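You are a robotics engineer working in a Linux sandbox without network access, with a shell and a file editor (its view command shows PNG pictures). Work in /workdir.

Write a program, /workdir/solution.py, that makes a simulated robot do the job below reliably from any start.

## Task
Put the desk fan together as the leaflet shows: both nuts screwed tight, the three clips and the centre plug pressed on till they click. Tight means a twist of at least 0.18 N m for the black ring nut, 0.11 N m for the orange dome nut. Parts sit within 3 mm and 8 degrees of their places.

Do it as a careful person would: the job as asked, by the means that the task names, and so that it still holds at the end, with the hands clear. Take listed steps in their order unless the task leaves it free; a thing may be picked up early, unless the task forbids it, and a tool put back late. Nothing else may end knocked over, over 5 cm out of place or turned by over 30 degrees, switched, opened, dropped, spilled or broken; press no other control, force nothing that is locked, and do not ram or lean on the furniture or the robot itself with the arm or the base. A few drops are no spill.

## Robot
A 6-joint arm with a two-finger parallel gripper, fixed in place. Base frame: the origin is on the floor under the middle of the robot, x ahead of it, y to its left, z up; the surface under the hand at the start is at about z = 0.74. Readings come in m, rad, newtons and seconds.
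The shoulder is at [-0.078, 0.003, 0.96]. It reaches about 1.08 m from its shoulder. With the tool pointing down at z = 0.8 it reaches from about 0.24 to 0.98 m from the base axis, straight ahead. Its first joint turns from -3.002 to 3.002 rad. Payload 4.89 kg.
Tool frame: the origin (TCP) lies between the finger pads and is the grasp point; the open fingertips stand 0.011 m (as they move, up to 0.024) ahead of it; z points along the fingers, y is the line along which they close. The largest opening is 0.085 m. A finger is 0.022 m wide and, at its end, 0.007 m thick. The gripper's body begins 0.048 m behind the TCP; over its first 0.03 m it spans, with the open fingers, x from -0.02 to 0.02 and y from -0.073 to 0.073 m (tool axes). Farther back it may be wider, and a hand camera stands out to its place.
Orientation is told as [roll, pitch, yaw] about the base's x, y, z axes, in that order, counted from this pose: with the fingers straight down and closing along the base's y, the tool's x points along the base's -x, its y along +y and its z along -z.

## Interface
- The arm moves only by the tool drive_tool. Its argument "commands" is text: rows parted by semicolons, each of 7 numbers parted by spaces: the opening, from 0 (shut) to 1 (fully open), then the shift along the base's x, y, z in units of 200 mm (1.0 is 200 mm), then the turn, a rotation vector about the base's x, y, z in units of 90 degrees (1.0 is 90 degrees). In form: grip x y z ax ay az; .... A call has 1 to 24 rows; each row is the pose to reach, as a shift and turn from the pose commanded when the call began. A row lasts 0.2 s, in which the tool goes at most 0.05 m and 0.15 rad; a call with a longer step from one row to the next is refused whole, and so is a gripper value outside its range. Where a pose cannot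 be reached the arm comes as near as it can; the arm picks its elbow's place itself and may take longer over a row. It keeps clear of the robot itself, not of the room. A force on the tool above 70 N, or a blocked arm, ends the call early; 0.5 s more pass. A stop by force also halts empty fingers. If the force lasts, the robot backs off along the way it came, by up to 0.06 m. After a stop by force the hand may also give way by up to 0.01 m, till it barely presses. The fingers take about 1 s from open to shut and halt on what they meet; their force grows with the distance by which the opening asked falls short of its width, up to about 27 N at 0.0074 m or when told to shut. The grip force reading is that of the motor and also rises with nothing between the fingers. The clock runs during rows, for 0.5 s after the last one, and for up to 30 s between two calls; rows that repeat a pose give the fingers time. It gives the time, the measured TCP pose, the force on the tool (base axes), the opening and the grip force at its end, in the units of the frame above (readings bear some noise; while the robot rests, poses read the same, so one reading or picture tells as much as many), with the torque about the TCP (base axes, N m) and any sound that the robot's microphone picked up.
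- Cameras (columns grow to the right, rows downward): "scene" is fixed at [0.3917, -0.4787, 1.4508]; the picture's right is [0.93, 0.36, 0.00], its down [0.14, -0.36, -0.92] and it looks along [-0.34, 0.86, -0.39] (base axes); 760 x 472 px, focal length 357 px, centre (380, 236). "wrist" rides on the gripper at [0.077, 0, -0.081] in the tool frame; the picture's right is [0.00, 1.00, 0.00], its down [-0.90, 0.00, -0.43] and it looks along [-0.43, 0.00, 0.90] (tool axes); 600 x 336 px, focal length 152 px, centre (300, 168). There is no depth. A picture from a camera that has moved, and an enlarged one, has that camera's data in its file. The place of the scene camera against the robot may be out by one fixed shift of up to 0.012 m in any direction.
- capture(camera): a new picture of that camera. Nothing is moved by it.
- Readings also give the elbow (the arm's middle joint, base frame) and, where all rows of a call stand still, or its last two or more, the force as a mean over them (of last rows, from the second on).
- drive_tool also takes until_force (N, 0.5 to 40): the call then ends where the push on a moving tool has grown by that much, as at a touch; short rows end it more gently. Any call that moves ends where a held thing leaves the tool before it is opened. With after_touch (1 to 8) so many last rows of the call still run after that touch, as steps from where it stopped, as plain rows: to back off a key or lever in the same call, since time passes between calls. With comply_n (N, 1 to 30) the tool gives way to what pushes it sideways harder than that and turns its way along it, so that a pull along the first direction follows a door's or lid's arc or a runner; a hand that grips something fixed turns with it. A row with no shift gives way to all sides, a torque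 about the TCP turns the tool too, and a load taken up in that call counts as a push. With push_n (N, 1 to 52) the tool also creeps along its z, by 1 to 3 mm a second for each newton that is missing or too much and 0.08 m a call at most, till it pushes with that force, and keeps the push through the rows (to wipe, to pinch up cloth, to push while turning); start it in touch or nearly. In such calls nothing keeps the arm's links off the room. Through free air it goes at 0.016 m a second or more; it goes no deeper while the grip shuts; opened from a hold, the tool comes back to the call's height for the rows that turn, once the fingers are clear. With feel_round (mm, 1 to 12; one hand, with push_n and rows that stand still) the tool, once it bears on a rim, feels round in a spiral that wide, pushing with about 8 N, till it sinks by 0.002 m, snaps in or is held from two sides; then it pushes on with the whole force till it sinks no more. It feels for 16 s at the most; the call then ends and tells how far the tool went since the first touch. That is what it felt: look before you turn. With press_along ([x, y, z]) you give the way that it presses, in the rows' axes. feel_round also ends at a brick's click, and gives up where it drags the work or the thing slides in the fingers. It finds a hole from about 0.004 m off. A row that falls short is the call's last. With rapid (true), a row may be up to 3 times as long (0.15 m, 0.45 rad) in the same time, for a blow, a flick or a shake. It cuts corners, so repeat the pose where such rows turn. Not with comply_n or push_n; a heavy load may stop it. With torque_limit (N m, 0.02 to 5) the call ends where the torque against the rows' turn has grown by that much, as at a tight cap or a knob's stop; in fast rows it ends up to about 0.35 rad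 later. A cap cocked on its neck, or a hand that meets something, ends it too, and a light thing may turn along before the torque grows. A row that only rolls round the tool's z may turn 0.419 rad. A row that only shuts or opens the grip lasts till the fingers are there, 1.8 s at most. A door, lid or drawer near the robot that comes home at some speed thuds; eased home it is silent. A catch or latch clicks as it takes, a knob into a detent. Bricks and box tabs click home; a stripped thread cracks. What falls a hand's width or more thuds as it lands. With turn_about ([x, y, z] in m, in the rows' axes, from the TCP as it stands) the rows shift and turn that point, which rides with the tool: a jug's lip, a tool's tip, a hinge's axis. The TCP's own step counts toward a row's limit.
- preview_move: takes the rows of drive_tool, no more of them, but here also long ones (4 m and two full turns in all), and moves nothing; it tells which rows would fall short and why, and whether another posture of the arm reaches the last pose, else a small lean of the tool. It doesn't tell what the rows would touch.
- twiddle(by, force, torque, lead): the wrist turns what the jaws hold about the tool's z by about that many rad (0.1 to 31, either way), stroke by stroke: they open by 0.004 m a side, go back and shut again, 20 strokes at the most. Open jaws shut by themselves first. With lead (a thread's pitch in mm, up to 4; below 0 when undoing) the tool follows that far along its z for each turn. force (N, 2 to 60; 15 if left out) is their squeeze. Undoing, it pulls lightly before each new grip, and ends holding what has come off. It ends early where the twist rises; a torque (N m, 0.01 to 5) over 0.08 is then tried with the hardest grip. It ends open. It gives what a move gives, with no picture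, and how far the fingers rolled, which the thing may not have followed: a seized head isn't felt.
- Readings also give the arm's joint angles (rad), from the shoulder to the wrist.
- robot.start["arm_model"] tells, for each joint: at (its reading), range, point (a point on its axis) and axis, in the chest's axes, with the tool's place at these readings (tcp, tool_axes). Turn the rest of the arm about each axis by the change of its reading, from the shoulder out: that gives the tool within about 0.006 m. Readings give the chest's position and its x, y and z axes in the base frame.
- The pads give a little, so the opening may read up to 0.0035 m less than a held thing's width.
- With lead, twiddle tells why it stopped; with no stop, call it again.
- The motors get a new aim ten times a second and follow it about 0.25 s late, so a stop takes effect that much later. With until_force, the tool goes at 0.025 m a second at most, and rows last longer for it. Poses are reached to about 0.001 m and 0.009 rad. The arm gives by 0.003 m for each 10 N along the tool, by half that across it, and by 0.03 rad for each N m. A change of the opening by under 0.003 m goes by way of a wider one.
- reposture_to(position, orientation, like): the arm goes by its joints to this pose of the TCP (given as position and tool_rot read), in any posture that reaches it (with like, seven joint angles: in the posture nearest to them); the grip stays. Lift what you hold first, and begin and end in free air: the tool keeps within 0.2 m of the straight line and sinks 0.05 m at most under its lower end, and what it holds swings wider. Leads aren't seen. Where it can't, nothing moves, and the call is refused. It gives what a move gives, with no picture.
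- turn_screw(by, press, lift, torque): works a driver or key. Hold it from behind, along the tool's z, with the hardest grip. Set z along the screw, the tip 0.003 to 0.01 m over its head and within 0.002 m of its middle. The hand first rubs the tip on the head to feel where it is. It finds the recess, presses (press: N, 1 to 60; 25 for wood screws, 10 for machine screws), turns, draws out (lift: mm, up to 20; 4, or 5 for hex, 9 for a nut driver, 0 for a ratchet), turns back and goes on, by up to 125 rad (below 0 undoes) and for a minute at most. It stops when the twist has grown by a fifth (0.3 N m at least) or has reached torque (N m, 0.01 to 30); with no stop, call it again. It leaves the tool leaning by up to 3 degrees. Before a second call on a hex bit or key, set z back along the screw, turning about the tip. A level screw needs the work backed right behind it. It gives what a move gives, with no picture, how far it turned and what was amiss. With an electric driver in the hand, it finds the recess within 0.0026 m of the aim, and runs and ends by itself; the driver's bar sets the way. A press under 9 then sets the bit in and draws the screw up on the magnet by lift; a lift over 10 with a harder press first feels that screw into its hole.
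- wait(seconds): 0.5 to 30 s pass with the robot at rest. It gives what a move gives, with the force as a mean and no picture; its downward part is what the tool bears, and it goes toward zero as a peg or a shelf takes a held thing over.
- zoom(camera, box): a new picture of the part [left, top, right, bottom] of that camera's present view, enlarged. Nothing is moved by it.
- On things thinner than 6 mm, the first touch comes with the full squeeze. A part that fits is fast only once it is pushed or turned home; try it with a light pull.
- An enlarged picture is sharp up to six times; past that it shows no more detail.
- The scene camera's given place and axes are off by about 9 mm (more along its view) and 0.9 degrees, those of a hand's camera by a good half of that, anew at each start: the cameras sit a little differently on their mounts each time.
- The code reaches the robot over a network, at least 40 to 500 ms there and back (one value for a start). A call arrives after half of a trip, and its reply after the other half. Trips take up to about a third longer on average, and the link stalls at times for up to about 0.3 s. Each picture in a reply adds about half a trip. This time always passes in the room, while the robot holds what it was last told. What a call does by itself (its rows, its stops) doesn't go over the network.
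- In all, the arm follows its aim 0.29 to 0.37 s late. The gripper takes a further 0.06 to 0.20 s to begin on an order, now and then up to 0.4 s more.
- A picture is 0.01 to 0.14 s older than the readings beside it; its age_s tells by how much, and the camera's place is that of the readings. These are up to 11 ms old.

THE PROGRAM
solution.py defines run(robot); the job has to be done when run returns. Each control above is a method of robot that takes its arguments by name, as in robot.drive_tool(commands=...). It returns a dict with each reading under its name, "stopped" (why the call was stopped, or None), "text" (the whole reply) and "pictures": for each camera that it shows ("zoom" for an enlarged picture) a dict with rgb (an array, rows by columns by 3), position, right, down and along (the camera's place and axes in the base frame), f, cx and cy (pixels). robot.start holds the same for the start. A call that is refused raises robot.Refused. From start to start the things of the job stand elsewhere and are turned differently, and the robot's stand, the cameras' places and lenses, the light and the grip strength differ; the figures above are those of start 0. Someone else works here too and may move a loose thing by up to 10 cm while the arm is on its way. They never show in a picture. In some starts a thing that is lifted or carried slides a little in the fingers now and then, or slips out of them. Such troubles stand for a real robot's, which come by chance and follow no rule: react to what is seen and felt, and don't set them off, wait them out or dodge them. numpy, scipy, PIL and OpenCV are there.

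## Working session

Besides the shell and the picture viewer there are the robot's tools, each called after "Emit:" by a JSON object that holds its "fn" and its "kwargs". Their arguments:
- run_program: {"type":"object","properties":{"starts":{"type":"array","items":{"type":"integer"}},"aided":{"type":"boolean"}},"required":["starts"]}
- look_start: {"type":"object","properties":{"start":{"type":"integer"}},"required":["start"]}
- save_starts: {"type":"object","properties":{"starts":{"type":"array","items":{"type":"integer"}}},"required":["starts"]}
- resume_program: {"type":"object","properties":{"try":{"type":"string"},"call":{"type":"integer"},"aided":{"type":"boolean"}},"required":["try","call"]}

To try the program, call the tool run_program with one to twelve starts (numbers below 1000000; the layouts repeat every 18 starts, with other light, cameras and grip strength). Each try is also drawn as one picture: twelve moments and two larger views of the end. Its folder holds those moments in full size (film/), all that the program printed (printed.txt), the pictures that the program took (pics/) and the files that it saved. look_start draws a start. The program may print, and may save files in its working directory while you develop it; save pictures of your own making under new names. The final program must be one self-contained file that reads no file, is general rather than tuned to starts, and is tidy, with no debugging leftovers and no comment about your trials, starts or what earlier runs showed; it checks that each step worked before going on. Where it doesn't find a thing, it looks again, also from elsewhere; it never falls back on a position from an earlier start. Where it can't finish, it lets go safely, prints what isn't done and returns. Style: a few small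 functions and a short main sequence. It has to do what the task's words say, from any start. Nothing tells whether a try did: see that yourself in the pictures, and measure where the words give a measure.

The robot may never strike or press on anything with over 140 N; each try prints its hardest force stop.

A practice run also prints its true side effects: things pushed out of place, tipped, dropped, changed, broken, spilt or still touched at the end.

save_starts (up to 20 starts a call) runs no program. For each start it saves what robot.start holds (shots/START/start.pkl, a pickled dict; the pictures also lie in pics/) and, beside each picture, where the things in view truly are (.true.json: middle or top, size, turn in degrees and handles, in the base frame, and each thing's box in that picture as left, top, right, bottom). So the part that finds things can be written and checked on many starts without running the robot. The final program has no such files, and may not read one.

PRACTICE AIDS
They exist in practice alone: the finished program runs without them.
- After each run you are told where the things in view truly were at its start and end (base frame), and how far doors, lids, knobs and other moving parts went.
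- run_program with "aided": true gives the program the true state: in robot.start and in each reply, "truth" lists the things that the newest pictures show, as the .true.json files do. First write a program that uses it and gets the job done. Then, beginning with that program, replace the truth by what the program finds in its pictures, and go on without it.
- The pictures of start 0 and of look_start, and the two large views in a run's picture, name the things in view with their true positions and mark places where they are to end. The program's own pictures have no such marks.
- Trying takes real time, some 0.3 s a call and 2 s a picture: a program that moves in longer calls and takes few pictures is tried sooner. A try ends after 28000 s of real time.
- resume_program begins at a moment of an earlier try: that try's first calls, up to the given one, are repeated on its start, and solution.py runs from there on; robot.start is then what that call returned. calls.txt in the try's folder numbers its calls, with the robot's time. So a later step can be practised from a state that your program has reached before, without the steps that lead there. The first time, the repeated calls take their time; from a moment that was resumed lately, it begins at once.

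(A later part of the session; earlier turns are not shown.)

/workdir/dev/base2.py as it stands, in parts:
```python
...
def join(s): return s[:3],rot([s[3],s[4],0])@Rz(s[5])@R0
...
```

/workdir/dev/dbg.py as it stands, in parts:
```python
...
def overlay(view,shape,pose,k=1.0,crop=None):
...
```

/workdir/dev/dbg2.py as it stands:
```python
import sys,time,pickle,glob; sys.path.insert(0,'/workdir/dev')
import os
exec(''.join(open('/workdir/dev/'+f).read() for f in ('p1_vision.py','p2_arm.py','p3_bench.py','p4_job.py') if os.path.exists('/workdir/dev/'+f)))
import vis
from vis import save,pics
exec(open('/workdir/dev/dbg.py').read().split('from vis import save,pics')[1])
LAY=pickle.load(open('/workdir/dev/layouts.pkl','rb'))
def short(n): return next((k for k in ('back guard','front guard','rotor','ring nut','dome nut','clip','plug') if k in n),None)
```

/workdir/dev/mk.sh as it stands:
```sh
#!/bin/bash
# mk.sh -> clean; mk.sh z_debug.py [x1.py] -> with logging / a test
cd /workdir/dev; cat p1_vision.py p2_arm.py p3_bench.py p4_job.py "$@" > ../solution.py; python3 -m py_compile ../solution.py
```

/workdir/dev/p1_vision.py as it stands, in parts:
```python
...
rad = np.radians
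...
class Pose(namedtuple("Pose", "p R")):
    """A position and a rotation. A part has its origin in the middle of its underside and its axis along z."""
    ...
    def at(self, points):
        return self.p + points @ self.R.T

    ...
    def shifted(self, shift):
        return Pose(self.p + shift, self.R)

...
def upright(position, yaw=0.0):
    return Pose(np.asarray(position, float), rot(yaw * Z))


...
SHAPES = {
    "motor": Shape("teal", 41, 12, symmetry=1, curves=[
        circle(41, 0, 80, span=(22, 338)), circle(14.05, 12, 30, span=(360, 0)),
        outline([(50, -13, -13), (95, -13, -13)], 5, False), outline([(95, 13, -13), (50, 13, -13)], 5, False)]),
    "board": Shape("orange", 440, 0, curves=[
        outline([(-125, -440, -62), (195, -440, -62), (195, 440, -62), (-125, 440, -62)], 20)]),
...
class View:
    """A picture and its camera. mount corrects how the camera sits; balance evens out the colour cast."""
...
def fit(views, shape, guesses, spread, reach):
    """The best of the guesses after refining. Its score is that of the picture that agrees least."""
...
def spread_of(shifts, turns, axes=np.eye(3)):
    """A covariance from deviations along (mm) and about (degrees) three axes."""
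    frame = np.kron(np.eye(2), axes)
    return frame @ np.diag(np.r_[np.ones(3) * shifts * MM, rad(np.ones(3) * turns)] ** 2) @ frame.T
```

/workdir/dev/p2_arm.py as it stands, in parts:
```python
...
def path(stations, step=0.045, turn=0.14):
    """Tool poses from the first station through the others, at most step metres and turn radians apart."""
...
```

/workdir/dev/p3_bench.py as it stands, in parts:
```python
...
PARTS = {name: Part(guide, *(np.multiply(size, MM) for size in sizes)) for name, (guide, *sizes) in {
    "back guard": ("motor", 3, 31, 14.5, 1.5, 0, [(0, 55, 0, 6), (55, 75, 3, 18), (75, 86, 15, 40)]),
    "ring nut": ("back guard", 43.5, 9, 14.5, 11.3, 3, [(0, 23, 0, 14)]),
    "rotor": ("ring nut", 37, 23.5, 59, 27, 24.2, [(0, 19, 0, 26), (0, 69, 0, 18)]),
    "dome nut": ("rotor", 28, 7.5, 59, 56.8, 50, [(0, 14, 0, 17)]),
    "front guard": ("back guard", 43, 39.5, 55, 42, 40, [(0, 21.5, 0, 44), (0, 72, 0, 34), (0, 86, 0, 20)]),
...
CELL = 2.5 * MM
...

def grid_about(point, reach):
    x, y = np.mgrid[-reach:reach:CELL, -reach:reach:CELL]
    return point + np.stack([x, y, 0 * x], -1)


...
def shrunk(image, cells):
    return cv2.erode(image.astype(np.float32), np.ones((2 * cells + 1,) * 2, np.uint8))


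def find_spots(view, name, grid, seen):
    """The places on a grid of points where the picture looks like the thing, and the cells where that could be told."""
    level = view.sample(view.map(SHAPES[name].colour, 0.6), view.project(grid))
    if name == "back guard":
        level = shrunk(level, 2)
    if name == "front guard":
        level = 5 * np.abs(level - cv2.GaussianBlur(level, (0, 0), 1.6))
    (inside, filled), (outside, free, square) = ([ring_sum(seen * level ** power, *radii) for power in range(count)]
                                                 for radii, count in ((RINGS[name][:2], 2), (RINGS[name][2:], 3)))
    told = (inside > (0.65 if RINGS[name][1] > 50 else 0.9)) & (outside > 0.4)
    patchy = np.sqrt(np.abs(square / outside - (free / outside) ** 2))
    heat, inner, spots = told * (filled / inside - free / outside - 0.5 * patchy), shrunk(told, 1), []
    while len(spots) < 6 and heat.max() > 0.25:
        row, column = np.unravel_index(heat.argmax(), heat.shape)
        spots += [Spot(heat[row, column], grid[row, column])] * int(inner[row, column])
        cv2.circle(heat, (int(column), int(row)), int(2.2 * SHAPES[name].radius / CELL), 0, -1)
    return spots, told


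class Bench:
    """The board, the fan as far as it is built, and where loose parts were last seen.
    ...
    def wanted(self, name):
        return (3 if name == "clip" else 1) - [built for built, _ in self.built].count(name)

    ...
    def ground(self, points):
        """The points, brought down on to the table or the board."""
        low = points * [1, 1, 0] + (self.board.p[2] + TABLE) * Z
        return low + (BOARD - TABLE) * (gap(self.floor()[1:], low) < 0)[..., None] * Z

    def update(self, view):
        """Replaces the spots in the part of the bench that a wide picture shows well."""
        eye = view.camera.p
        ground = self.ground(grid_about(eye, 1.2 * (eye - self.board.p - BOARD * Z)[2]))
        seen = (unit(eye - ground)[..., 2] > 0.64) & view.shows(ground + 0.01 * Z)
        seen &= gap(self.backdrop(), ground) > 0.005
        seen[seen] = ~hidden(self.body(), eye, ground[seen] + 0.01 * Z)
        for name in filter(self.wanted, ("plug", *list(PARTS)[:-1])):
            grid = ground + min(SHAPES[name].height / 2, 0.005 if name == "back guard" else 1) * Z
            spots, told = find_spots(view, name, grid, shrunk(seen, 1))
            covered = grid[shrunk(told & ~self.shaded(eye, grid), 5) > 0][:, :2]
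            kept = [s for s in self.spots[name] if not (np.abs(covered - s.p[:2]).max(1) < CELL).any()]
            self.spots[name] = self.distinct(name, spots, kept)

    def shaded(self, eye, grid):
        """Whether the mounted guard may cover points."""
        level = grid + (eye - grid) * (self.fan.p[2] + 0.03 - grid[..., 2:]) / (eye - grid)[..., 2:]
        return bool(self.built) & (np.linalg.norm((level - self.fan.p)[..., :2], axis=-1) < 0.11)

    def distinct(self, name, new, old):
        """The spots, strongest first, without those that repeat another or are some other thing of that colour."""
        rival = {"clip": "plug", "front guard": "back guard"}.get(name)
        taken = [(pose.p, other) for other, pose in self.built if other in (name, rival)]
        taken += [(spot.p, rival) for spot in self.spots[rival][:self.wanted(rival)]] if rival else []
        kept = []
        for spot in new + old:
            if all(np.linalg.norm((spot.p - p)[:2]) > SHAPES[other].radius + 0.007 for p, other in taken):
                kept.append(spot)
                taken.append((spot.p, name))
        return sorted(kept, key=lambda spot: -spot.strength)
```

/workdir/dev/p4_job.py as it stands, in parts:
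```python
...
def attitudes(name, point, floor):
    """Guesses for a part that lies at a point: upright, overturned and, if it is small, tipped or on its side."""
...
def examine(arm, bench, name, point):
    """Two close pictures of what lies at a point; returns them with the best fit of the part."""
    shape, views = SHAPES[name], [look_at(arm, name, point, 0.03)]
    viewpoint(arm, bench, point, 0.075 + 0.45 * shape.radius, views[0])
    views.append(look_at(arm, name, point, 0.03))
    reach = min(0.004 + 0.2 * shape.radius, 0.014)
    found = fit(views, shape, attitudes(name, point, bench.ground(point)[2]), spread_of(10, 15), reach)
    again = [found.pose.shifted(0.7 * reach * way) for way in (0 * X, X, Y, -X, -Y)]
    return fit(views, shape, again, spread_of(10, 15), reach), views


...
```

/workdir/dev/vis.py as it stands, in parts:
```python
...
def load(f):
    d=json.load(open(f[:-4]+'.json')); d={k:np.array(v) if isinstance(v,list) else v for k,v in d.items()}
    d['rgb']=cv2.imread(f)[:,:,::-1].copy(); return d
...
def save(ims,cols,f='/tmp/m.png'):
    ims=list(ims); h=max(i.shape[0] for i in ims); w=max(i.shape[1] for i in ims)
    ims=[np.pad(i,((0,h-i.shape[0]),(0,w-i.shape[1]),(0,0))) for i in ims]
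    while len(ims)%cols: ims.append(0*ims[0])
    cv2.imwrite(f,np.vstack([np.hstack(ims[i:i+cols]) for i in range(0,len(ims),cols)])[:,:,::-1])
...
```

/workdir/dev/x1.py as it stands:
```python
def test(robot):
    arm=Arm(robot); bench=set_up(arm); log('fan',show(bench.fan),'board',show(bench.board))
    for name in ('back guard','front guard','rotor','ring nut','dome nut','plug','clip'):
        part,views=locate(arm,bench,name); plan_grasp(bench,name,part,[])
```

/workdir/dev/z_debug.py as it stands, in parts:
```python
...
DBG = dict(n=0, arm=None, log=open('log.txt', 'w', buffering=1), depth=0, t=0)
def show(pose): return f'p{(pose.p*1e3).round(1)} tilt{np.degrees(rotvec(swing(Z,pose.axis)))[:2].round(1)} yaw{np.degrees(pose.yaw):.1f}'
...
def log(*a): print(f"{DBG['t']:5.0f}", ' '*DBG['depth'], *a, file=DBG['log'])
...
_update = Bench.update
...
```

```bash
cd /workdir; grep -v "spots\|> " runs/016_start12/log.txt | cut -c1-170; grep spots runs/016_start12/log.txt | head -5 | cut -c1-230; ls runs/016_start4/pics | head -40; cat dev/vis.py | head -60; cat dev/dbg.py
```

```text
    6   fit motor [3] 0.14 p[452.5 673.7 807.3] tilt[-1.  -0.7] yaw-89.8  0.1s
    6   fit motor [4] 0.91 p[451.9 542.  810.5] tilt[ 0.7 -0.5] yaw89.3  0.1s
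    6  < find_fan p[451.9 542.  810.5] tilt[ 0.7 -0.5] yaw89.3
   26   fit motor [5] 0.81 p[452.  541.6 811.1] tilt[ 0.8 -0.1] yaw88.7  0.1s
   26   fit motor [6] 0.63 p[455.6 532.6 812.4] tilt[ 0.3 -0.1] yaw87.6  0.1s
   26   fit motor [7] 0.50 p[455.7 533.6 813.7] tilt[ 0.1 -0.7] yaw88.7  0.1s
   26   fit motor [8] 0.73 p[452.5 540.8 809.9] tilt[ 0.2 -0.2] yaw87.9  0.1s
   26   fit motor [9] 0.79 p[444.1 536.7 809.4] tilt[ 1.  -0.5] yaw89.7  0.1s
   26   fit motor [10] 0.82 p[443.9 536.8 811.4] tilt[0.8 0.2] yaw89.5  0.1s
   26  < calibrate p[449.7 534.9 814.2] tilt[0. 0.] yaw90.0
   45  < survey ()
   45  fit board [11, 12, 13, 14] 0.72 p[448.9 533.8 814.2] tilt[-0.  0.] yaw90.0 [72.4 81.4 81.8 82. ] 0.1s
   45  fan p[449.7 534.9 814.2] tilt[0. 0.] yaw90.0 board p[448.9 533.8 814.2] tilt[-0.  0.] yaw90.0
   57    fit back guard [16, 17] 0.83 p[235.  619.6 752.1] tilt[-0.1  0.1] yaw50.1 [83.5 83.2] 1.6s
   57    fit back guard [16, 17] 0.81 p[235.  619.6 752.1] tilt[-0.1  0.1] yaw50.1 [81.6 81.5] 0.4s
   57   < examine (0.81 p[235.  619.6 752.1] tilt[-0.1  0.1] yaw50.1, ())
   57  < locate (p[235.  619.6 752.1] tilt[-0.1  0.1] yaw50.1, ())
   57  < plan_grasp p[311.2 584.3 802.8] lean[-0.  0.] yaw65 0.015 skew -0
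   69    fit front guard [19, 20] 0.06 p[ 71.8 475.9 748.5] tilt[ 2.5 -0. ] yaw19.7 [7.9 5.9] 1.8s
   69    fit front guard [19, 20] 0.09 p[ 61.2 479.8 760.5] tilt[-1.6  0.5] yaw13.1 [ 8.8 13.7] 0.5s
   69   < examine (0.09 p[ 61.2 479.8 760.5] tilt[-1.6  0.5] yaw13.1, ())
   86    fit front guard [23, 24] 0.20 p[707.3 620.1 744.2] tilt[7.6 0.7] yaw83.0 [20.4 20.9] 1.1s
   86    fit front guard [23, 24] 0.53 p[704.9 636.5 752.6] tilt[0.  0.2] yaw80.2 [53.  53.7] 0.3s
   86   < examine (0.53 p[704.9 636.5 752.6] tilt[0.  0.2] yaw80.2, ())
   86  < locate (p[704.9 636.5 752.6] tilt[0.  0.2] yaw80.2, ())
   86  < plan_grasp p[703.2 634.9 810. ] lean[ 5. -6.] yaw40 0.05500000000000001 skew -8
   99    fit rotor [26, 27] 0.72 p[ 95.1 489.7 752.7] tilt[0.1 0. ] yaw79.5 [72.6 71.7] 0.4s
   99    fit rotor [26, 27] 0.68 p[ 95.1 489.7 752.7] tilt[0.1 0.1] yaw79.5 [67.7 71.8] 0.2s
   99   < examine (0.68 p[ 95.1 489.7 752.7] tilt[0.1 0.1] yaw79.5, ())
   99  < locate (p[ 95.1 489.7 752.7] tilt[0.1 0.1] yaw79.5, ())
   99  < plan_grasp p[ 95.2 489.6 794.7] lean[0. 0.] yaw70 0.049 skew -0
  111    fit ring nut [29, 30] 0.58 p[385.1 429.6 752.6] tilt[0.7 0.6] yaw-1.8 [58.4 58.5] 0.7s
  111    fit ring nut [29, 30] 0.55 p[385.2 429.5 752.6] tilt[ 0.4 -0.3] yaw-2.5 [55.2 66.4] 0.2s
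  111   < examine (0.55 p[385.2 429.5 752.6] tilt[ 0.4 -0.3] yaw-2.5, ())
  111  < locate (p[385.2 429.5 752.6] tilt[-0.  0.] yaw-2.5, ())
  111  < plan_grasp p[385.2 429.5 779.6] lean[-0.  0.] yaw38 0.05550000000000001 skew 0
  124    fit dome nut [32, 33] 0.71 p[481.2 712.5 752.2] tilt[-0.6 -1.2] yaw-1.9 [70.9 77.3] 0.7s
  124    fit dome nut [32, 33] 0.70 p[481.3 712.5 752.1] tilt[-0.9 -2.2] yaw0.2 [69.8 79. ] 0.2s
  124   < examine (0.70 p[481.3 712.5 752.1] tilt[-0.9 -2.2] yaw0.2, ())
  124  < locate (p[481.  712.6 752.1] tilt[-0.  0.] yaw0.2, ())
  124  < plan_grasp p[483.9 717.8 780.5] lean[-14.   8.] yaw60 0.04 skew 16
  135    fit plug [35, 36] 0.79 p[533.1 375.4 740.2] tilt[-0.2 -0.2] yaw-3.2 [79.9 79.4] 0.7s
  135    fit plug [35, 36] 0.81 p[533.  375.4 740.2] tilt[-0.2 -0.1] yaw-8.0 [83.5 81.1] 0.2s
  135   < examine (0.81 p[533.  375.4 740.2] tilt[-0.2 -0.1] yaw-8.0, ())
  135  < locate (p[533.  375.4 740.2] tilt[0. 0.] yaw-8.0, ())
  135  < plan_grasp p[533.  375.4 773.6] lean[0. 0.] yaw52 0.051000000000000004 skew -0
  146    fit clip [38, 39] 0.65 p[744.1 364.4 740.4] tilt[0.4 1.1] yaw-13.9 [75.5 64.5] 0.6s
  146    fit clip [38, 39] 0.72 p[744.  364.5 740.5] tilt[0.3 1.3] yaw-19.6 [74.2 71.6] 0.2s
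  146   < examine (0.72 p[744.  364.5 740.5] tilt[0.3 1.3] yaw-19.6, ())
  146  < locate (p[744.2 364.4 740.5] tilt[-0.  0.] yaw-19.6, ())
  146  < plan_grasp p[741.4 363.4 768.8] lean[-0.  0.] yaw20 0.0263 skew 0
  146  mount [ -3.8  -3.2  -5.4   4.    4.1 -11.8]
   30   spots 11 1.0s back :1.9(233 619) ring :2.1(381 429) rotor:1.6(96 489) dome :0.8(233 616),0.7(28 431) front:0.7(83 476) clip:1.8(561 426) plug:2.2(538 374)
   34   spots 12 0.8s back :1.9(233 619) ring :1.3(386 427) rotor:1.6(94 492) dome :0.9(236 614),0.8(81 427) front:0.7(76 474) clip:2.2(809 357),2.1(744 364),0.9(559 427) plug:2.2(534 374)
   40   spots 13 1.0s back :2.1(241 619) ring :1.3(386 426) rotor:1.6(94 492) dome :2.4(483 711),0.8(81 427) front:1.4(691 636) clip:2.2(809 357),2.2(746 361),1.5(558 419) plug:2.3(533 369)
   45   spots 14 1.1s back :2.1(241 619) ring :2.6(384 428) rotor:1.6(94 492) dome :2.4(483 711),0.8(81 427) front:0.7(76 474) clip:2.1(811 355),1.8(744 363),1.2(556 425) plug:2.2(529 373)
   51   spots 15 0.4s back :1.8(236 620) ring :2.6(384 428) rotor:1.6(96 485) dome :2.4(483 711),1.4(236 618) front:0.7(76 474) clip:2.1(811 355),1.8(744 363),1.2(556 425) plug:2.2(529 373)
000_scene.json
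000_scene.png
000_wrist.json
000_wrist.png
002_wrist.json
002_wrist.png
005_wrist.json
005_wrist.png
006_zoom.json
006_zoom.png
007_zoom.json
007_zoom.png
009_zoom.json
009_zoom.png
012_zoom.json
012_zoom.png
014_zoom.json
014_zoom.png
017_zoom.json
017_zoom.png
019_zoom.json
019_zoom.png
022_zoom.json
022_zoom.png
024_wrist.json
024_wrist.png
027_wrist.json
027_wrist.png
030_wrist.json
030_wrist.png
033_wrist.json
033_wrist.png
036_wrist.json
036_wrist.png
037_zoom.json
037_zoom.png
040_zoom.json
040_zoom.png
043_wrist.json
043_wrist.png
import json,glob,numpy as np,cv2
from scipy.spatial.transform import Rotation as Rot
from scipy.optimize import least_squares
def rot(v): return Rot.from_rotvec(v).as_matrix()
def load(f):
    d=json.load(open(f[:-4]+'.json')); d={k:np.array(v) if isinstance(v,list) else v for k,v in d.items()}
    d['rgb']=cv2.imread(f)[:,:,::-1].copy(); return d
def pics(run,kind='zoom'): return {int(f.split('/')[-1][:3]):load(f) for f in sorted(glob.glob(glob.glob(f'/workdir/runs/{run}*')[0]+f'/pics/*{kind}.png'))}
def axes(p): return np.array([p['right'],p['down'],p['along']])
def proj(p,P,cal=np.zeros(6)):
    q=((np.asarray(P)-p['position'])@axes(p).T-cal[:3])@rot(cal[3:])
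    return np.stack([p['cx']+p['f']*q[...,0]/q[...,2],p['cy']+p['f']*q[...,1]/q[...,2]],-1)-0.5
def ray(p,u,cal=np.zeros(6)):
    u=np.asarray(u,float)+0.5
    q=np.stack([(u[...,0]-p['cx'])/p['f'],(u[...,1]-p['cy'])/p['f'],np.ones(u.shape[:-1])],-1)
    return p['position']+cal[:3]@axes(p), q@rot(cal[3:]).T@axes(p)
def onplane(p,u,z,cal=np.zeros(6)):
    o,d=ray(p,u,cal); return o+d*((z-o[2])/d[...,2])[...,None]
def tri(obs,cal=np.zeros(6)):
    A=0;b=0
    for p,u in obs:
        o,d=ray(p,u,cal); d=d/np.linalg.norm(d); M=np.eye(3)-np.outer(d,d); A=A+M;b=b+M@o
    return np.linalg.solve(A,b)
def circle(c,r,a0=0,a1=360,n=72):
    a=np.radians(np.linspace(a0,a1,n)); return np.asarray(c)+r*np.stack([np.cos(a),np.sin(a),0*a],-1)
def draw(p,curves,cal=np.zeros(6),k=2):
    im=cv2.resize(p['rgb'],None,fx=k,fy=k,interpolation=cv2.INTER_CUBIC)
    for C in curves:
        for u in proj(p,np.atleast_2d(C),cal):
            if np.all(np.abs(u)<5000): cv2.circle(im,tuple(int(x) for x in np.round(((u+.5)*k-.5)*8)),8,(255,0,255),-1,cv2.LINE_AA,3)
    return im
def save(ims,cols,f='/tmp/m.png'):
    ims=list(ims); h=max(i.shape[0] for i in ims); w=max(i.shape[1] for i in ims)
    ims=[np.pad(i,((0,h-i.shape[0]),(0,w-i.shape[1]),(0,0))) for i in ims]
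    while len(ims)%cols: ims.append(0*ims[0])
    cv2.imwrite(f,np.vstack([np.hstack(ims[i:i+cols]) for i in range(0,len(ims),cols)])[:,:,::-1])
def edges(p,U,N,rng):
    im=p.setdefault('sm',cv2.GaussianBlur(p['rgb'].astype(np.float32),(0,0),0.7))
    s=np.arange(-rng-1,rng+1.01,0.5); X=(U[:,None]+s[None,:,None]*N[:,None]).astype(np.float32)
    v=cv2.remap(im,X[...,0],X[...,1],cv2.INTER_LINEAR,borderMode=cv2.BORDER_REPLICATE)
    g=np.linalg.norm(v[:,2:]-v[:,:-2],axis=2); s=s[1:-1]
    i=np.clip(np.argmax(g,1),1,len(s)-2); k=np.arange(len(U)); a,b,c=g[k,i-1],g[k,i],g[k,i+1]
    off=s[i]+0.25*(a-c)/np.minimum(a-2*b+c,-1e-6)
    ok=(b>4)&(b>=a)&(b>=c)&(U[:,0]>3)&(U[:,0]<596)&(U[:,1]>3)&(U[:,1]<332)
    return U+N*off[:,None],ok
def efit(model,x0,ranges=(8,4,3,2),prior=None):
    """model(x)-> list of (pic,curve,cal)"""
    x=np.array(x0,float)
    for rng in ranges:
        obs=[]
        for p,C,cal in model(x):
            U=proj(p,C,cal); T=np.gradient(U,axis=0); N=np.stack([T[:,1],-T[:,0]],1); N/=np.linalg.norm(N,axis=1)[:,None]
            obs.append((*edges(p,U,N,rng),N))
        def res(x):
            r=[((proj(p,C,cal)-E)*N).sum(1)[ok] for (p,C,cal),(E,ok,N) in zip(model(x),obs)]
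            return np.concatenate(r+([prior(x)] if prior else []))
        s=least_squares(res,x,loss='cauchy',f_scale=rng/5,x_scale='jac',max_nfev=30); x=s.x
    print('n',len(s.fun),'med',np.median(np.abs(s.fun)).round(3))
    return x
def rzmap(views,c,rs,zs,cal,n=48):
import sys,time,pickle,glob; sys.path.insert(0,'/workdir/dev')
from p1_vision import *
import vis
from vis import save,pics
np.set_printoptions(precision=2,suppress=True,linewidth=200)
def overlay(view,shape,pose,k=1.0,crop=None):
    im=cv2.resize(view.rgb.astype(np.uint8),None,fx=k,fy=k,interpolation=cv2.INTER_CUBIC)
    e=find_edges(view,shape,pose,0)
    if e:
        q=e.strength/(1+(misses(e,pose)/1.5/e.grain)**4)
        for u,s in zip(view.project(pose.at(e.points)),q):
            cv2.circle(im,tuple(int(x) for x in np.round(((u+.5)*k-.5)*8)),9,(0,255,0) if s>0.5 else (255,0,255),-1,cv2.LINE_AA,3)
    if crop:
        c=(view.project(pose.at(shape.middle))*k).astype(int); im=np.pad(im,((crop,crop),(crop,crop),(0,0)))
        c=np.clip(c,0,np.array(im.shape[1::-1])-2*crop); im=im[c[1]:c[1]+2*crop,c[0]:c[0]+2*crop]
    return im
def show(pose): return f'p{(pose.p*1e3).round(2)} tilt{np.degrees(rotvec(swing(Z,pose.axis)))[:2].round(1)} yaw{np.degrees(pose.yaw):.1f}'
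```

```bash
cd /workdir; cat >> dev/dbg2.py <<'EOF'
def unp(f):
    out=[]
    with open(f,'rb') as h:
        while True:
            try: out.append(pickle.load(h))
            except EOFError: return out
def rundir(run): return sorted(glob.glob(f'/workdir/runs/{run}*'))[0]
def run_views(run, final_mount=False):
    d=rundir(run); files=sorted(f for f in glob.glob(d+'/pics/*.png') if not os.path.basename(f).startswith('000') and 'scene' not in f)
    recs=unp(d+'/views.pkl'); V={}
    files=files[-len(recs):] if len(files)>len(recs) else files
    for f,(i,wide,mount,bal,width,given,ff) in zip(files,recs):
        V[i]=View(vis.load(f),recs[-1][2] if final_mount else mount,bal,width); V[i].id=i; V[i].wide=wide; V[i].file=f
    return V
def run_fits(run): return [(n,ids,[Pose(*g) for g in gs],sp,reach,sc,Pose(*p)) for n,ids,gs,sp,reach,sc,p in unp(rundir(run)+'/fits.pkl')]
EOF
cat > /tmp/a.py <<'EOF'
exec(open('/workdir/dev/dbg2.py').read())
A=run_views('016_start4'); B=run_views('016_start12')
save([v.rgb.astype(np.uint8) for v in (A[12],A[13],A[14],B[12],B[13],B[14])],3)
EOF
python3 /tmp/a.py
```

```text
(no output)
```

View /tmp/m.png

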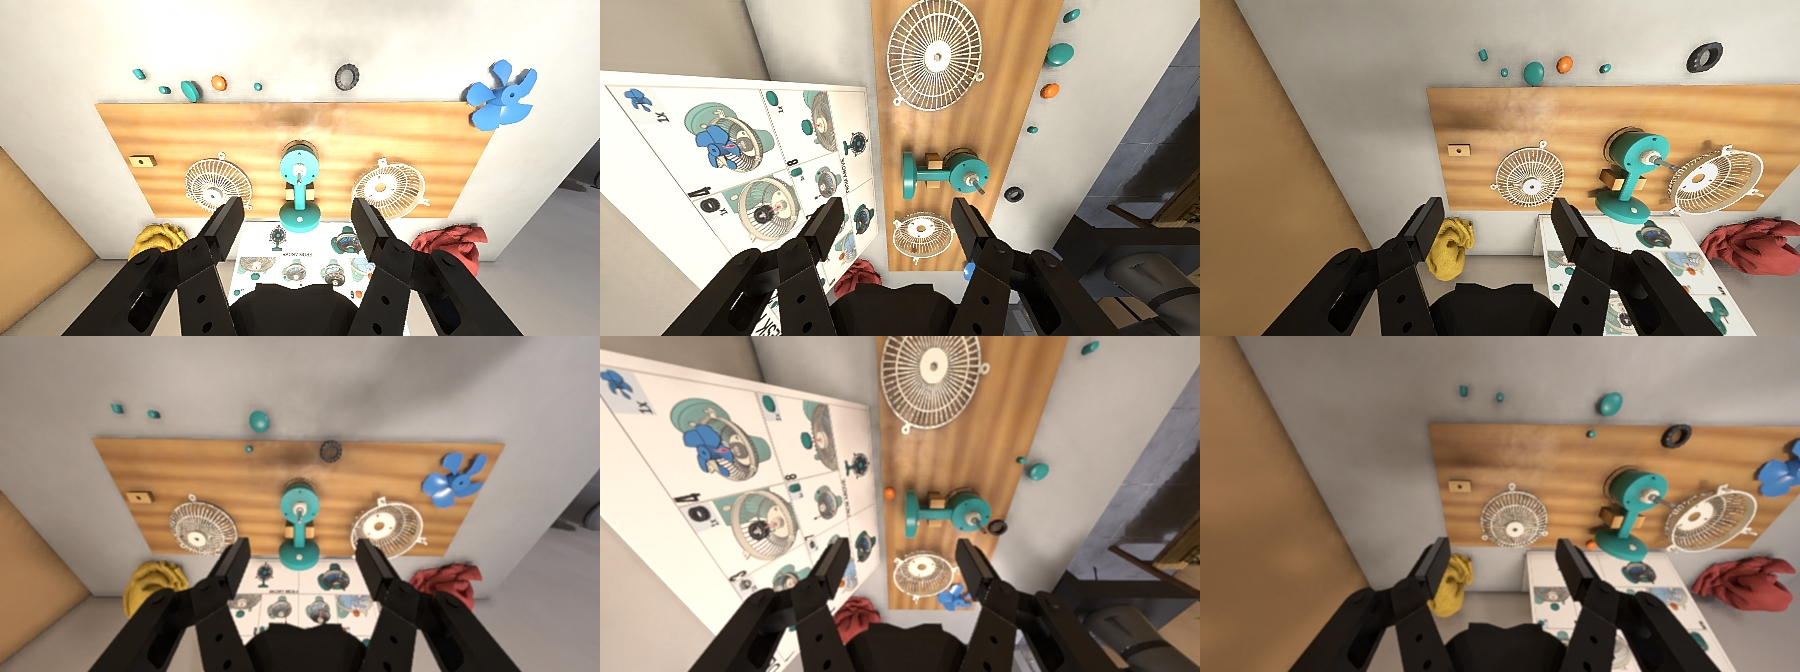

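```bash
cd /workdir; python3 - <<'EOF'
import re
p='dev/p3_bench.py'; s=open(p).read()
s=s.replace('''    """The places on a grid of points where the picture looks like the thing, and the cells where that could be told."""''',
'''    """The places on a grid of points where the picture looks like the thing, and the cells where it surely is not."""''')
s=s.replace('''    heat, inner, spots = told * (filled / inside - free / outside - 0.5 * patchy), shrunk(told, 1), []
    while''','''    heat, inner, spots = told * (filled / inside - free / outside - 0.5 * patchy), shrunk(told, 1), []
    absent = told & (heat < 0.25)
    while''')
s=s.replace("    return spots, told\n","    return spots, absent\n")
s=s.replace('''            spots, told = find_spots(view, name, grid, shrunk(seen, 1))
            covered = grid[shrunk(told & ~self.shaded(eye, grid), 5) > 0][:, :2]
            kept = [s for s in self.spots[name] if not (np.abs(covered - s.p[:2]).max(1) < CELL).any()]''',
'''            spots, absent = find_spots(view, name, grid, shrunk(seen, 1))
            empty = grid[shrunk(absent & ~self.shaded(eye, grid), 4) > 0][:, :2]
            kept = [s for s in self.spots[name] if not (np.abs(empty - s.p[:2]).max(1) < CELL).any()]''')
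s=s.replace('''        rival = {"clip": "plug", "front guard": "back guard"}.get(name)
        taken = [(pose.p, other) for other, pose in self.built if other in (name, rival)]
        taken += [(spot.p, rival) for spot in self.spots[rival][:self.wanted(rival)]] if rival else []
        kept = []
        for spot in new + old:
            if all(np.linalg.norm((spot.p - p)[:2]) > SHAPES[other].radius + 0.007 for p, other in taken):
                kept.append(spot)
                taken.append((spot.p, name))
''','''        apart = {name: SHAPES[name].radius + 0.007, **LOOKALIKES.get(name, {})}
        taken = [(pose.p, other) for other, pose in self.built if other in apart]
        taken += [(s.p, other) for other in LOOKALIKES.get(name, {}) for s in self.spots[other][:self.wanted(other)]]
        kept = []
        for spot in new + old:
            if all(np.linalg.norm((spot.p - p)[:2]) > apart[other] for p, other in taken):
                kept.append(spot)
                taken.append((spot.p, name))
''')
s=s.replace('''

def grid_about(''','''# What a thing may be mistaken for, and within what distance of that it is not looked for.
LOOKALIKES = {"clip": {"plug": 0.026}, "dome nut": {"back guard": 0.02},
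              "front guard": {"back guard": 0.1, "rotor": 0.09}}


def grid_about(''',1)
open(p,'w').write(s)
p='dev/p4_job.py'; s=open(p).read()
s=s.replace('''    reach = min(0.004 + 0.2 * shape.radius, 0.014)
    found = fit(views, shape, attitudes(name, point, bench.ground(point)[2]), spread_of(10, 15), reach)
    again = [found.pose.shifted(0.7 * reach * way) for way in (0 * X, X, Y, -X, -Y)]
    return fit(views, shape, again, spread_of(10, 15), reach), views
''','''    reach, floor, spread = min(0.004 + 0.2 * shape.radius, 0.014), bench.ground(point)[2], spread_of(10, 15)
    best = fit(views, shape, attitudes(name, point, floor), spread, reach).pose
    best = fit(views, shape, [best.shifted(0.7 * reach * way) for way in (0 * X, X, Y, -X, -Y)], spread, reach).pose
    return fit(views, shape, [best] + attitudes(name, best.at(shape.middle), floor), spread, reach / 2), views
''')
open(p,'w').write(s)
EOF
cat > /tmp/a.py <<'EOF'
exec(open('/workdir/dev/dbg2.py').read())
for run,fan in (('016_start4',upright([.3995,.5848,.8146],rad(90))),('016_start12',upright([.4497,.5349,.8142],rad(90)))):
    V=run_views(run); b=Bench(fan)
    for i,v in V.items():
        if v.wide and i>10:
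            b.update(v); print(i,*[f"{n[:5]}:" + ','.join('%.1f(%d %d)' % (s.strength, *(s.p[:2]*1e3)) for s in b.spots[n][:b.wanted(n)+(n in('dome nut','front guard'))]) for n in PARTS])
            if i>28: break
V=run_views('016_start12'); name='front guard'; shape=SHAPES[name]; views=[V[23],V[24]]
f=[f for f in run_fits('016_start12') if f[1]==[23,24]][0]; point=f[2][0].at(shape.middle); print(point)
reach, floor, spread = min(0.004 + 0.2 * shape.radius, 0.014), .752, spread_of(10, 15)
best = fit(views, shape, attitudes(name, point, floor), spread, reach).pose
best = fit(views, shape, [best.shifted(0.7 * reach * way) for way in (0 * X, X, Y, -X, -Y)], spread, reach).pose
r=fit(views, shape, [best] + attitudes(name, best.at(shape.middle), floor), spread, reach / 2); print(r.score,show(r.pose))
save([overlay(v,shape,r.pose) for v in views],2)
EOF
python3 /tmp/a.py | cut -c1-250
```

```text
11 back :1.9(184 668) ring :2.7(302 416) rotor:1.5(-7 453) dome :0.7(204 581),0.6(254 586) front:0.4(267 458) clip:0.3(49 456),0.3(-35 496) plug:0.8(482 431)
12 back :1.9(184 668) ring :1.8(307 414) rotor:1.5(-7 453) dome :1.2(557 424),0.9(722 679) front:0.6(590 659),0.4(282 457) clip:2.3(720 407),2.1(680 434),2.0(485 429) plug:2.2(625 437)
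13 back :1.9(184 668) ring :3.2(308 415) rotor:1.5(-7 453) dome :3.0(565 425),0.9(722 679) front:1.9(615 663),0.7(618 463) clip:2.3(720 407),2.2(680 433),2.1(485 428) plug:2.1(625 438)
14 back :1.9(184 668) ring :2.9(306 414) rotor:1.5(-7 453) dome :2.9(566 421),0.9(722 679) front:0.4(608 651),0.4(282 457) clip:2.3(718 406),2.1(681 434),2.1(481 426) plug:2.3(623 436)
15 back :1.6(185 669) ring :2.9(306 414) rotor:1.5(-7 453) dome :2.9(566 421),0.9(722 679) front:0.4(608 651),0.4(282 457) clip:2.3(718 406),2.1(681 434),2.1(481 426) plug:2.3(623 436)
18 back :1.6(185 669) ring :2.9(306 414) rotor:1.6(-2 451) dome :2.9(566 421),0.9(722 679) front:0.4(608 651),0.4(282 457) clip:2.3(718 406),2.1(681 434),2.1(481 426) plug:2.3(623 436)
21 back :1.6(185 669) ring :2.9(306 414) rotor:1.6(-5 454) dome :2.9(566 421),0.9(722 679) front:0.4(608 651),0.4(282 457) clip:2.3(718 406),2.1(681 434),2.1(481 426) plug:2.3(623 436)
22 back :1.6(185 669) ring :2.9(306 414) rotor:1.5(-5 456) dome :2.9(566 421),0.9(722 679) front:0.4(608 651),0.4(282 457) clip:2.3(718 406),2.1(681 434),2.1(481 426) plug:2.3(623 436)
23 back :1.6(185 669) ring :2.9(306 414) rotor:1.6(-8 456) dome :2.9(566 421),0.9(722 679) front:0.4(608 651),0.4(282 457) clip:2.3(718 406),2.1(681 434),2.1(481 426) plug:2.3(623 436)
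26 back :1.6(185 669) ring :2.9(306 414) rotor:1.5(0 449) dome :2.9(566 421),0.9(722 679) front:0.5(94 609),0.4(608 651) clip:2.3(718 406),2.1(681 434),2.1(481 426) plug:2.3(623 436)
27 back :2.2(183 669) ring :2.6(303 416) rotor:1.5(-9 454) dome :2.9(566 421),0.9(722 679) front:0.5(268 456),0.4(608 651) clip:2.3(718 406),2.1(485 431),2.1(681 434) plug:2.3(623 436)
28 back :2.2(183 669) ring :1.8(306 414) rotor:1.5(-9 454) dome :1.5(556 424),0.9(722 679) front:0.6(598 646),0.4(296 461) clip:2.3(718 406),2.2(678 436),2.0(486 429) plug:2.2(623 439)
29 back :2.5(188 669) ring :3.2(308 416) rotor:1.5(-9 454) dome :3.3(566 424),0.9(722 679) front:2.1(613 661),0.7(618 461) clip:2.3(718 406),2.2(681 434),2.1(486 426) plug:2.1(623 436)
11 back :1.9(233 619) ring :2.1(381 429) rotor:1.6(96 489) dome :0.7(28 431),0.6(83 426) front: clip:1.8(561 426) plug:2.2(538 374)
12 back :1.9(233 619) ring :1.3(386 427) rotor:1.6(94 492) dome :0.8(81 427),0.7(28 431) front:0.5(691 607) clip:2.2(809 357),2.1(744 364),0.9(559 427) plug:2.2(534 374)
13 back :2.1(241 619) ring :1.3(386 426) rotor:1.6(94 492) dome :2.4(483 711),0.8(81 427) front:1.4(691 636) clip:2.2(809 357),2.2(746 361),1.5(558 419) plug:2.3(533 369)
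14 back :2.1(241 619) ring :2.6(384 428) rotor:1.6(94 492) dome :2.4(483 711),0.8(81 427) front:0.4(711 615) clip:2.1(811 355),1.8(744 363),1.2(556 425) plug:2.2(529 373)
15 back :1.8(236 620) ring :2.6(384 428) rotor:1.6(96 485) dome :2.4(483 711),0.7(624 700) front:0.4(711 615) clip:2.1(811 355),1.8(744 363),1.2(556 425) plug:2.2(529 373)
18 back :1.8(236 620) ring :2.6(384 428) rotor:1.5(91 487) dome :2.4(483 711),0.7(624 700) front:0.4(711 615) clip:2.1(811 355),1.8(744 363),1.2(556 425) plug:2.2(529 373)
21 back :1.8(236 620) ring :2.6(384 428) rotor:1.6(97 487) dome :2.4(483 711),0.8(27 432) front:0.4(711 615) clip:2.1(811 355),1.8(744 363),1.2(556 425) plug:2.2(529 373)
22 back :1.8(236 620) ring :2.6(384 428) rotor:1.6(97 487) dome :2.4(483 711),1.0(766 710) front:1.5(706 617) clip:2.1(811 355),1.8(744 363),1.2(556 425) plug:2.2(529 373)
25 back :1.8(236 620) ring :2.6(384 428) rotor:1.5(92 488) dome :2.4(483 711),1.0(766 710) front:1.5(706 617) clip:2.1(811 355),1.8(744 363),1.2(556 425) plug:2.2(529 373)
28 back :1.8(236 620) ring :1.9(386 427) rotor:1.5(92 488) dome :2.4(483 711),1.0(766 710) front:1.5(706 617) clip:2.2(559 427),2.1(811 355),1.8(744 363) plug:2.2(539 375)
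31 back :1.8(236 620) ring :1.9(386 427) rotor:1.5(92 488) dome :2.8(480 712),1.0(766 710) front:1.5(706 617) clip:2.2(559 427),2.1(811 355),1.8(744 363) plug:2.2(539 375)
[0.71 0.62 0.77]
0.6866577787435184 p[705.   636.52 752.36] tilt[-0.   0.1] yaw35.4
```

View /tmp/m.png

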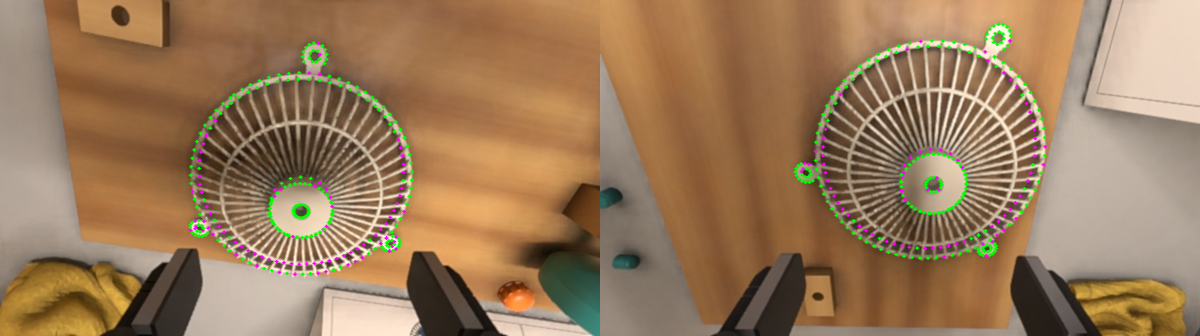

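```bash
cd /workdir; python3 - <<'EOF'
p='dev/p3_bench.py'; s=open(p).read()
s=s.replace('''        kept = []
        for spot in new + old:
''','''        kept, ranks = [], [(s.strength, s) for s in new] + [(0.6 * min(s.strength, 2), s) for s in old]
        for _, spot in sorted(ranks, key=lambda rank: -rank[0]):
''')
open(p,'w').write(s)
p='dev/z_debug.py'; s=open(p).read()
s=s.replace("def update(self, view):\n    t = time.process_time(); _update(self, view); DBG['bench'] = self\n    log('spots', view.id, '%.1fs' % (time.process_time()-t),","def update(self, view):\n    _update(self, view); DBG['bench'] = self\n    log('spots', view.id,")
open(p,'w').write(s)
EOF
python3 /tmp/a.py | cut -c1-250 | sed -n '4p;17p;21p'; dev/mk.sh z_debug.py
```

```text
14 back :1.9(184 668) ring :2.9(306 414) rotor:1.5(-7 453) dome :2.9(566 421),0.9(722 679) front:1.9(615 663),0.4(282 457) clip:2.3(718 406),2.1(681 434),2.1(481 426) plug:2.3(623 436)
14 back :2.1(241 619) ring :2.6(384 428) rotor:1.6(94 492) dome :2.4(483 711),0.8(81 427) front:0.4(711 615) clip:2.1(811 355),1.8(744 363),1.2(556 425) plug:2.2(529 373)
22 back :1.8(236 620) ring :2.6(384 428) rotor:1.6(97 487) dome :2.4(483 711),1.0(766 710) front:1.5(706 617) clip:2.1(811 355),1.8(744 363),1.2(556 425) plug:2.2(529 373)
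```

Emit:
{"fn": "run_program", "kwargs": {"starts": [36,40,44,47,50,52]}}

```text
start 36: the program ran to its end; ended at 701 s after 393 calls; force stops 0; side effects: none; picture: runs/017_start36/film.png
truly, at the start (base frame, m): back guard middle [0.038, 0.662, 0.779], turned 20.0 degrees; blue rotor middle [-0.176, 0.542, 0.765], turned -165.0 degrees; front guard middle [0.475, 0.646, 0.774], turned 91.0 degrees; black ring nut middle [0.167, 0.483, 0.759], turned -120.0 degrees; orange dome nut middle [0.497, 0.417, 0.748], turned 96.0 degrees; teal stud clip middle [0.637, 0.654, 0.76], turned -120.0 degrees; teal stud clip middle [0.632, 0.492, 0.76], turned -63.0 degrees; teal centre plug middle [0.52, 0.493, 0.763], turned -108.0 degrees; fan body middle [0.25, 0.635, 0.812], turned 0.0 degrees; fan kit board middle [0.25, 0.62, 0.772], turned 0.0 degrees
truly, at the end (base frame, m): back guard middle [0.248, 0.575, 0.841], turned -3.0 degrees; blue rotor middle [0.245, 0.581, 0.851], turned 152.0 degrees; front guard middle [0.256, 0.588, 0.876], turned 117.0 degrees; black ring nut middle [0.248, 0.584, 0.824], turned -127.0 degrees; orange dome nut middle [0.248, 0.584, 0.873], turned 118.0 degrees; teal stud clip middle [0.334, 0.628, 0.866], turned 52.0 degrees; teal stud clip middle [0.206, 0.618, 0.825], turned 37.0 degrees; teal stud clip middle [0.244, 0.487, 0.866], turned -4.0 degrees; teal centre plug middle [0.52, 0.493, 0.763], turned -108.0 degrees; fan body middle [0.25, 0.634, 0.812], turned -2.0 degrees; fan kit board middle [0.25, 0.62, 0.772], turned 0.0 degrees
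Stopped: the clip was not found. Not done: clip, clip, plug.

start 40: the program ran to its end; ended at 723 s after 385 calls; force stops 0; side effects: none; picture: runs/017_start40/film.png
truly, at the start (base frame, m): back guard middle [0.188, 0.662, 0.779], turned 20.0 degrees; blue rotor middle [-0.001, 0.45, 0.763], turned -89.0 degrees; front guard middle [0.613, 0.662, 0.774], turned -15.0 degrees; black ring nut middle [0.305, 0.415, 0.747], turned 22.0 degrees; orange dome nut middle [0.564, 0.423, 0.748], turned 71.0 degrees; teal stud clip middle [0.485, 0.43, 0.748], turned -43.0 degrees; teal stud clip middle [0.68, 0.435, 0.748], turned -33.0 degrees; teal stud clip middle [0.72, 0.407, 0.747], turned -159.0 degrees; teal centre plug middle [0.622, 0.437, 0.751], turned 170.0 degrees
truly, at the end (base frame, m): back guard middle [0.398, 0.575, 0.841], turned -1.0 degrees; blue rotor middle [0.401, 0.581, 0.851], turned -121.0 degrees; front guard middle [0.398, 0.576, 0.876], turned -1.0 degrees; black ring nut middle [0.398, 0.584, 0.824], turned 25.0 degrees; teal stud clip middle [0.316, 0.634, 0.866], turned -104.0 degrees; teal stud clip middle [0.483, 0.631, 0.866], turned 145.0 degrees; teal stud clip middle [0.397, 0.488, 0.866], turned -3.0 degrees; teal centre plug middle [0.398, 0.585, 0.899], turned 175.0 degrees; fan body middle [0.399, 0.634, 0.812], turned -1.0 degrees; fan kit board middle [0.4, 0.62, 0.772], turned 0.0 degrees; fan leaflet middle [0.366, 0.899, 0.873], turned -1.0 degrees
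The fan is put together.

start 44: the program ran to its end; ended at 829 s after 540 calls; force stops 0; side effects: none; picture: runs/017_start44/film.png
truly, at the start (base frame, m): back guard middle [0.088, 0.662, 0.779], turned 20.0 degrees; blue rotor middle [-0.116, 0.494, 0.765], turned -178.0 degrees; front guard middle [0.475, 0.664, 0.774], turned 178.0 degrees; black ring nut middle [0.072, 0.486, 0.759], turned 84.0 degrees; orange dome nut middle [0.336, 0.425, 0.749], turned -135.0 degrees; teal centre plug middle [0.689, 0.524, 0.763], turned 136.0 degrees; fan body middle [0.3, 0.635, 0.812], turned 0.0 degrees; fan kit board middle [0.3, 0.62, 0.772], turned 0.0 degrees
truly, at the end (base frame, m): back guard middle [0.3, 0.577, 0.841], turned 0.0 degrees; blue rotor middle [0.297, 0.583, 0.851], turned 147.0 degrees; front guard middle [0.475, 0.664, 0.774], turned 178.0 degrees; black ring nut middle [0.3, 0.586, 0.824], turned 65.0 degrees; orange dome nut middle [0.111, 0.574, 0.76], turned 27.0 degrees; teal stud clip middle [0.625, 0.533, 0.76], turned -57.0 degrees; teal centre plug middle [0.689, 0.524, 0.763], turned 136.0 degrees; fan body middle [0.299, 0.636, 0.812], turned 1.0 degrees; fan kit board middle [0.3, 0.62, 0.772], turned 0.0 degrees; fan leaflet middle [0.3, 0.897, 0.873], turned 0.0 degrees
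Stopped: the dome nut did not go on. Not done: dome nut, front guard, clip, clip, clip, plug.

start 47: the program ran to its end; ended at 676 s after 370 calls; force stops 0; side effects: none; picture: runs/017_start47/film.png
truly, at the start (base frame, m): back guard middle [0.088, 0.612, 0.779], turned 20.0 degrees; blue rotor middle [-0.054, 0.494, 0.765], turned 0.0 degrees; front guard middle [0.486, 0.598, 0.774], turned -103.0 degrees; black ring nut middle [0.308, 0.423, 0.759], turned -51.0 degrees; orange dome nut middle [0.418, 0.373, 0.748], turned -103.0 degrees; teal stud clip middle [0.658, 0.382, 0.748], turned 132.0 degrees; teal stud clip middle [0.469, 0.461, 0.76], turned 105.0 degrees; teal stud clip middle [0.674, 0.435, 0.76], turned -86.0 degrees; teal centre plug middle [0.733, 0.452, 0.763], turned 8.0 degrees; red t-shirt middle [-0.164, 0.842, 0.774]; fan body middle [0.3, 0.585, 0.812], turned 0.0 degrees
truly, at the end (base frame, m): back guard middle [0.299, 0.525, 0.841], turned 0.0 degrees; blue rotor middle [0.302, 0.536, 0.851], turned -38.0 degrees; front guard middle [0.291, 0.538, 0.876], turned -120.0 degrees; black ring nut middle [0.299, 0.533, 0.824], turned -44.0 degrees; teal stud clip middle [0.383, 0.581, 0.866], turned -38.0 degrees; teal stud clip middle [0.298, 0.437, 0.866], turned 160.0 degrees; teal stud clip middle [0.215, 0.582, 0.866], turned -143.0 degrees; teal centre plug middle [0.299, 0.534, 0.899], turned 37.0 degrees; fan body middle [0.3, 0.583, 0.812], turned -1.0 degrees; fan kit board middle [0.3, 0.57, 0.772], turned 0.0 degrees; fan leaflet middle [0.3, 0.847, 0.873], turned 0.0 degrees
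The fan is put together.

start 50: the program ran to its end; ended at 973 s after 495 calls; force stops 0; side effects: none; picture: runs/017_start50/film.png
truly, at the start (base frame, m): back guard middle [0.657, 0.013, 0.779], turned 7.0 degrees; blue rotor middle [0.535, 0.243, 0.765], turned 45.0 degrees; front guard middle [0.662, -0.413, 0.774], turned -105.0 degrees; black ring nut middle [0.486, -0.318, 0.759], turned 146.0 degrees; orange dome nut middle [0.433, -0.46, 0.748], turned 149.0 degrees; teal stud clip middle [0.546, -0.613, 0.76], turned -152.0 degrees; teal stud clip middle [0.619, -0.667, 0.748], turned -56.0 degrees; teal stud clip middle [0.674, -0.606, 0.76], turned -73.0 degrees; teal centre plug middle [0.499, -0.59, 0.763], turned 16.0 degrees
truly, at the end (base frame, m): back guard middle [0.59, -0.205, 0.841], turned 29.0 degrees; blue rotor middle [0.586, -0.194, 0.851], turned 2.0 degrees; front guard middle [0.577, -0.198, 0.876], turned -91.0 degrees; orange dome nut middle [0.585, -0.198, 0.873], turned 142.0 degrees; teal stud clip middle [0.663, 0.024, 0.759], turned -100.0 degrees; teal stud clip middle [0.632, -0.282, 0.866], turned 124.0 degrees; teal stud clip middle [0.489, -0.196, 0.866], turned -26.0 degrees; teal centre plug middle [0.499, -0.59, 0.763], turned 16.0 degrees; fan body middle [0.635, -0.199, 0.812], turned -91.0 degrees; fan kit board middle [0.62, -0.2, 0.772], turned -90.0 degrees; fan leaflet middle [0.904, -0.203, 0.873], turned -90.0 degrees; red t-shirt middle [0.892, 0.265, 0.774]
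Stopped: the clip did not go on. Not done: clip, plug.

start 52: the program ran to its end; ended at 1001 s after 437 calls; force stops 0; side effects: none; picture: runs/017_start52/film.png
truly, at the start (base frame, m): back guard middle [0.138, 0.662, 0.779], turned 20.0 degrees; blue rotor middle [-0.082, 0.592, 0.765], turned 21.0 degrees; front guard middle [0.563, 0.662, 0.774], turned -15.0 degrees; black ring nut middle [0.214, 0.496, 0.759], turned 66.0 degrees; orange dome nut middle [0.765, 0.508, 0.76], turned -148.0 degrees; teal stud clip middle [0.598, 0.452, 0.748], turned -108.0 degrees; teal stud clip middle [0.418, 0.425, 0.748], turned 148.0 degrees; teal stud clip middle [0.747, 0.556, 0.76], turned -50.0 degrees; teal centre plug middle [0.66, 0.427, 0.751], turned 106.0 degrees
truly, at the end (base frame, m): back guard middle [0.35, 0.576, 0.841], turned -1.0 degrees; blue rotor middle [0.352, 0.588, 0.851], turned -21.0 degrees; front guard middle [0.35, 0.577, 0.876], turned -1.0 degrees; black ring nut middle [0.35, 0.585, 0.824], turned 26.0 degrees; teal stud clip middle [0.348, 0.488, 0.866], turned -2.0 degrees; teal stud clip middle [0.435, 0.631, 0.866], turned -44.0 degrees; teal stud clip middle [0.268, 0.635, 0.866], turned -161.0 degrees; teal centre plug middle [0.35, 0.585, 0.899], turned 103.0 degrees; fan body middle [0.351, 0.635, 0.812], turned -1.0 degrees; fan kit board middle [0.35, 0.62, 0.772], turned 0.0 degrees; fan leaflet middle [0.35, 0.897, 0.873], turned 0.0 degrees
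The fan is put together.
```

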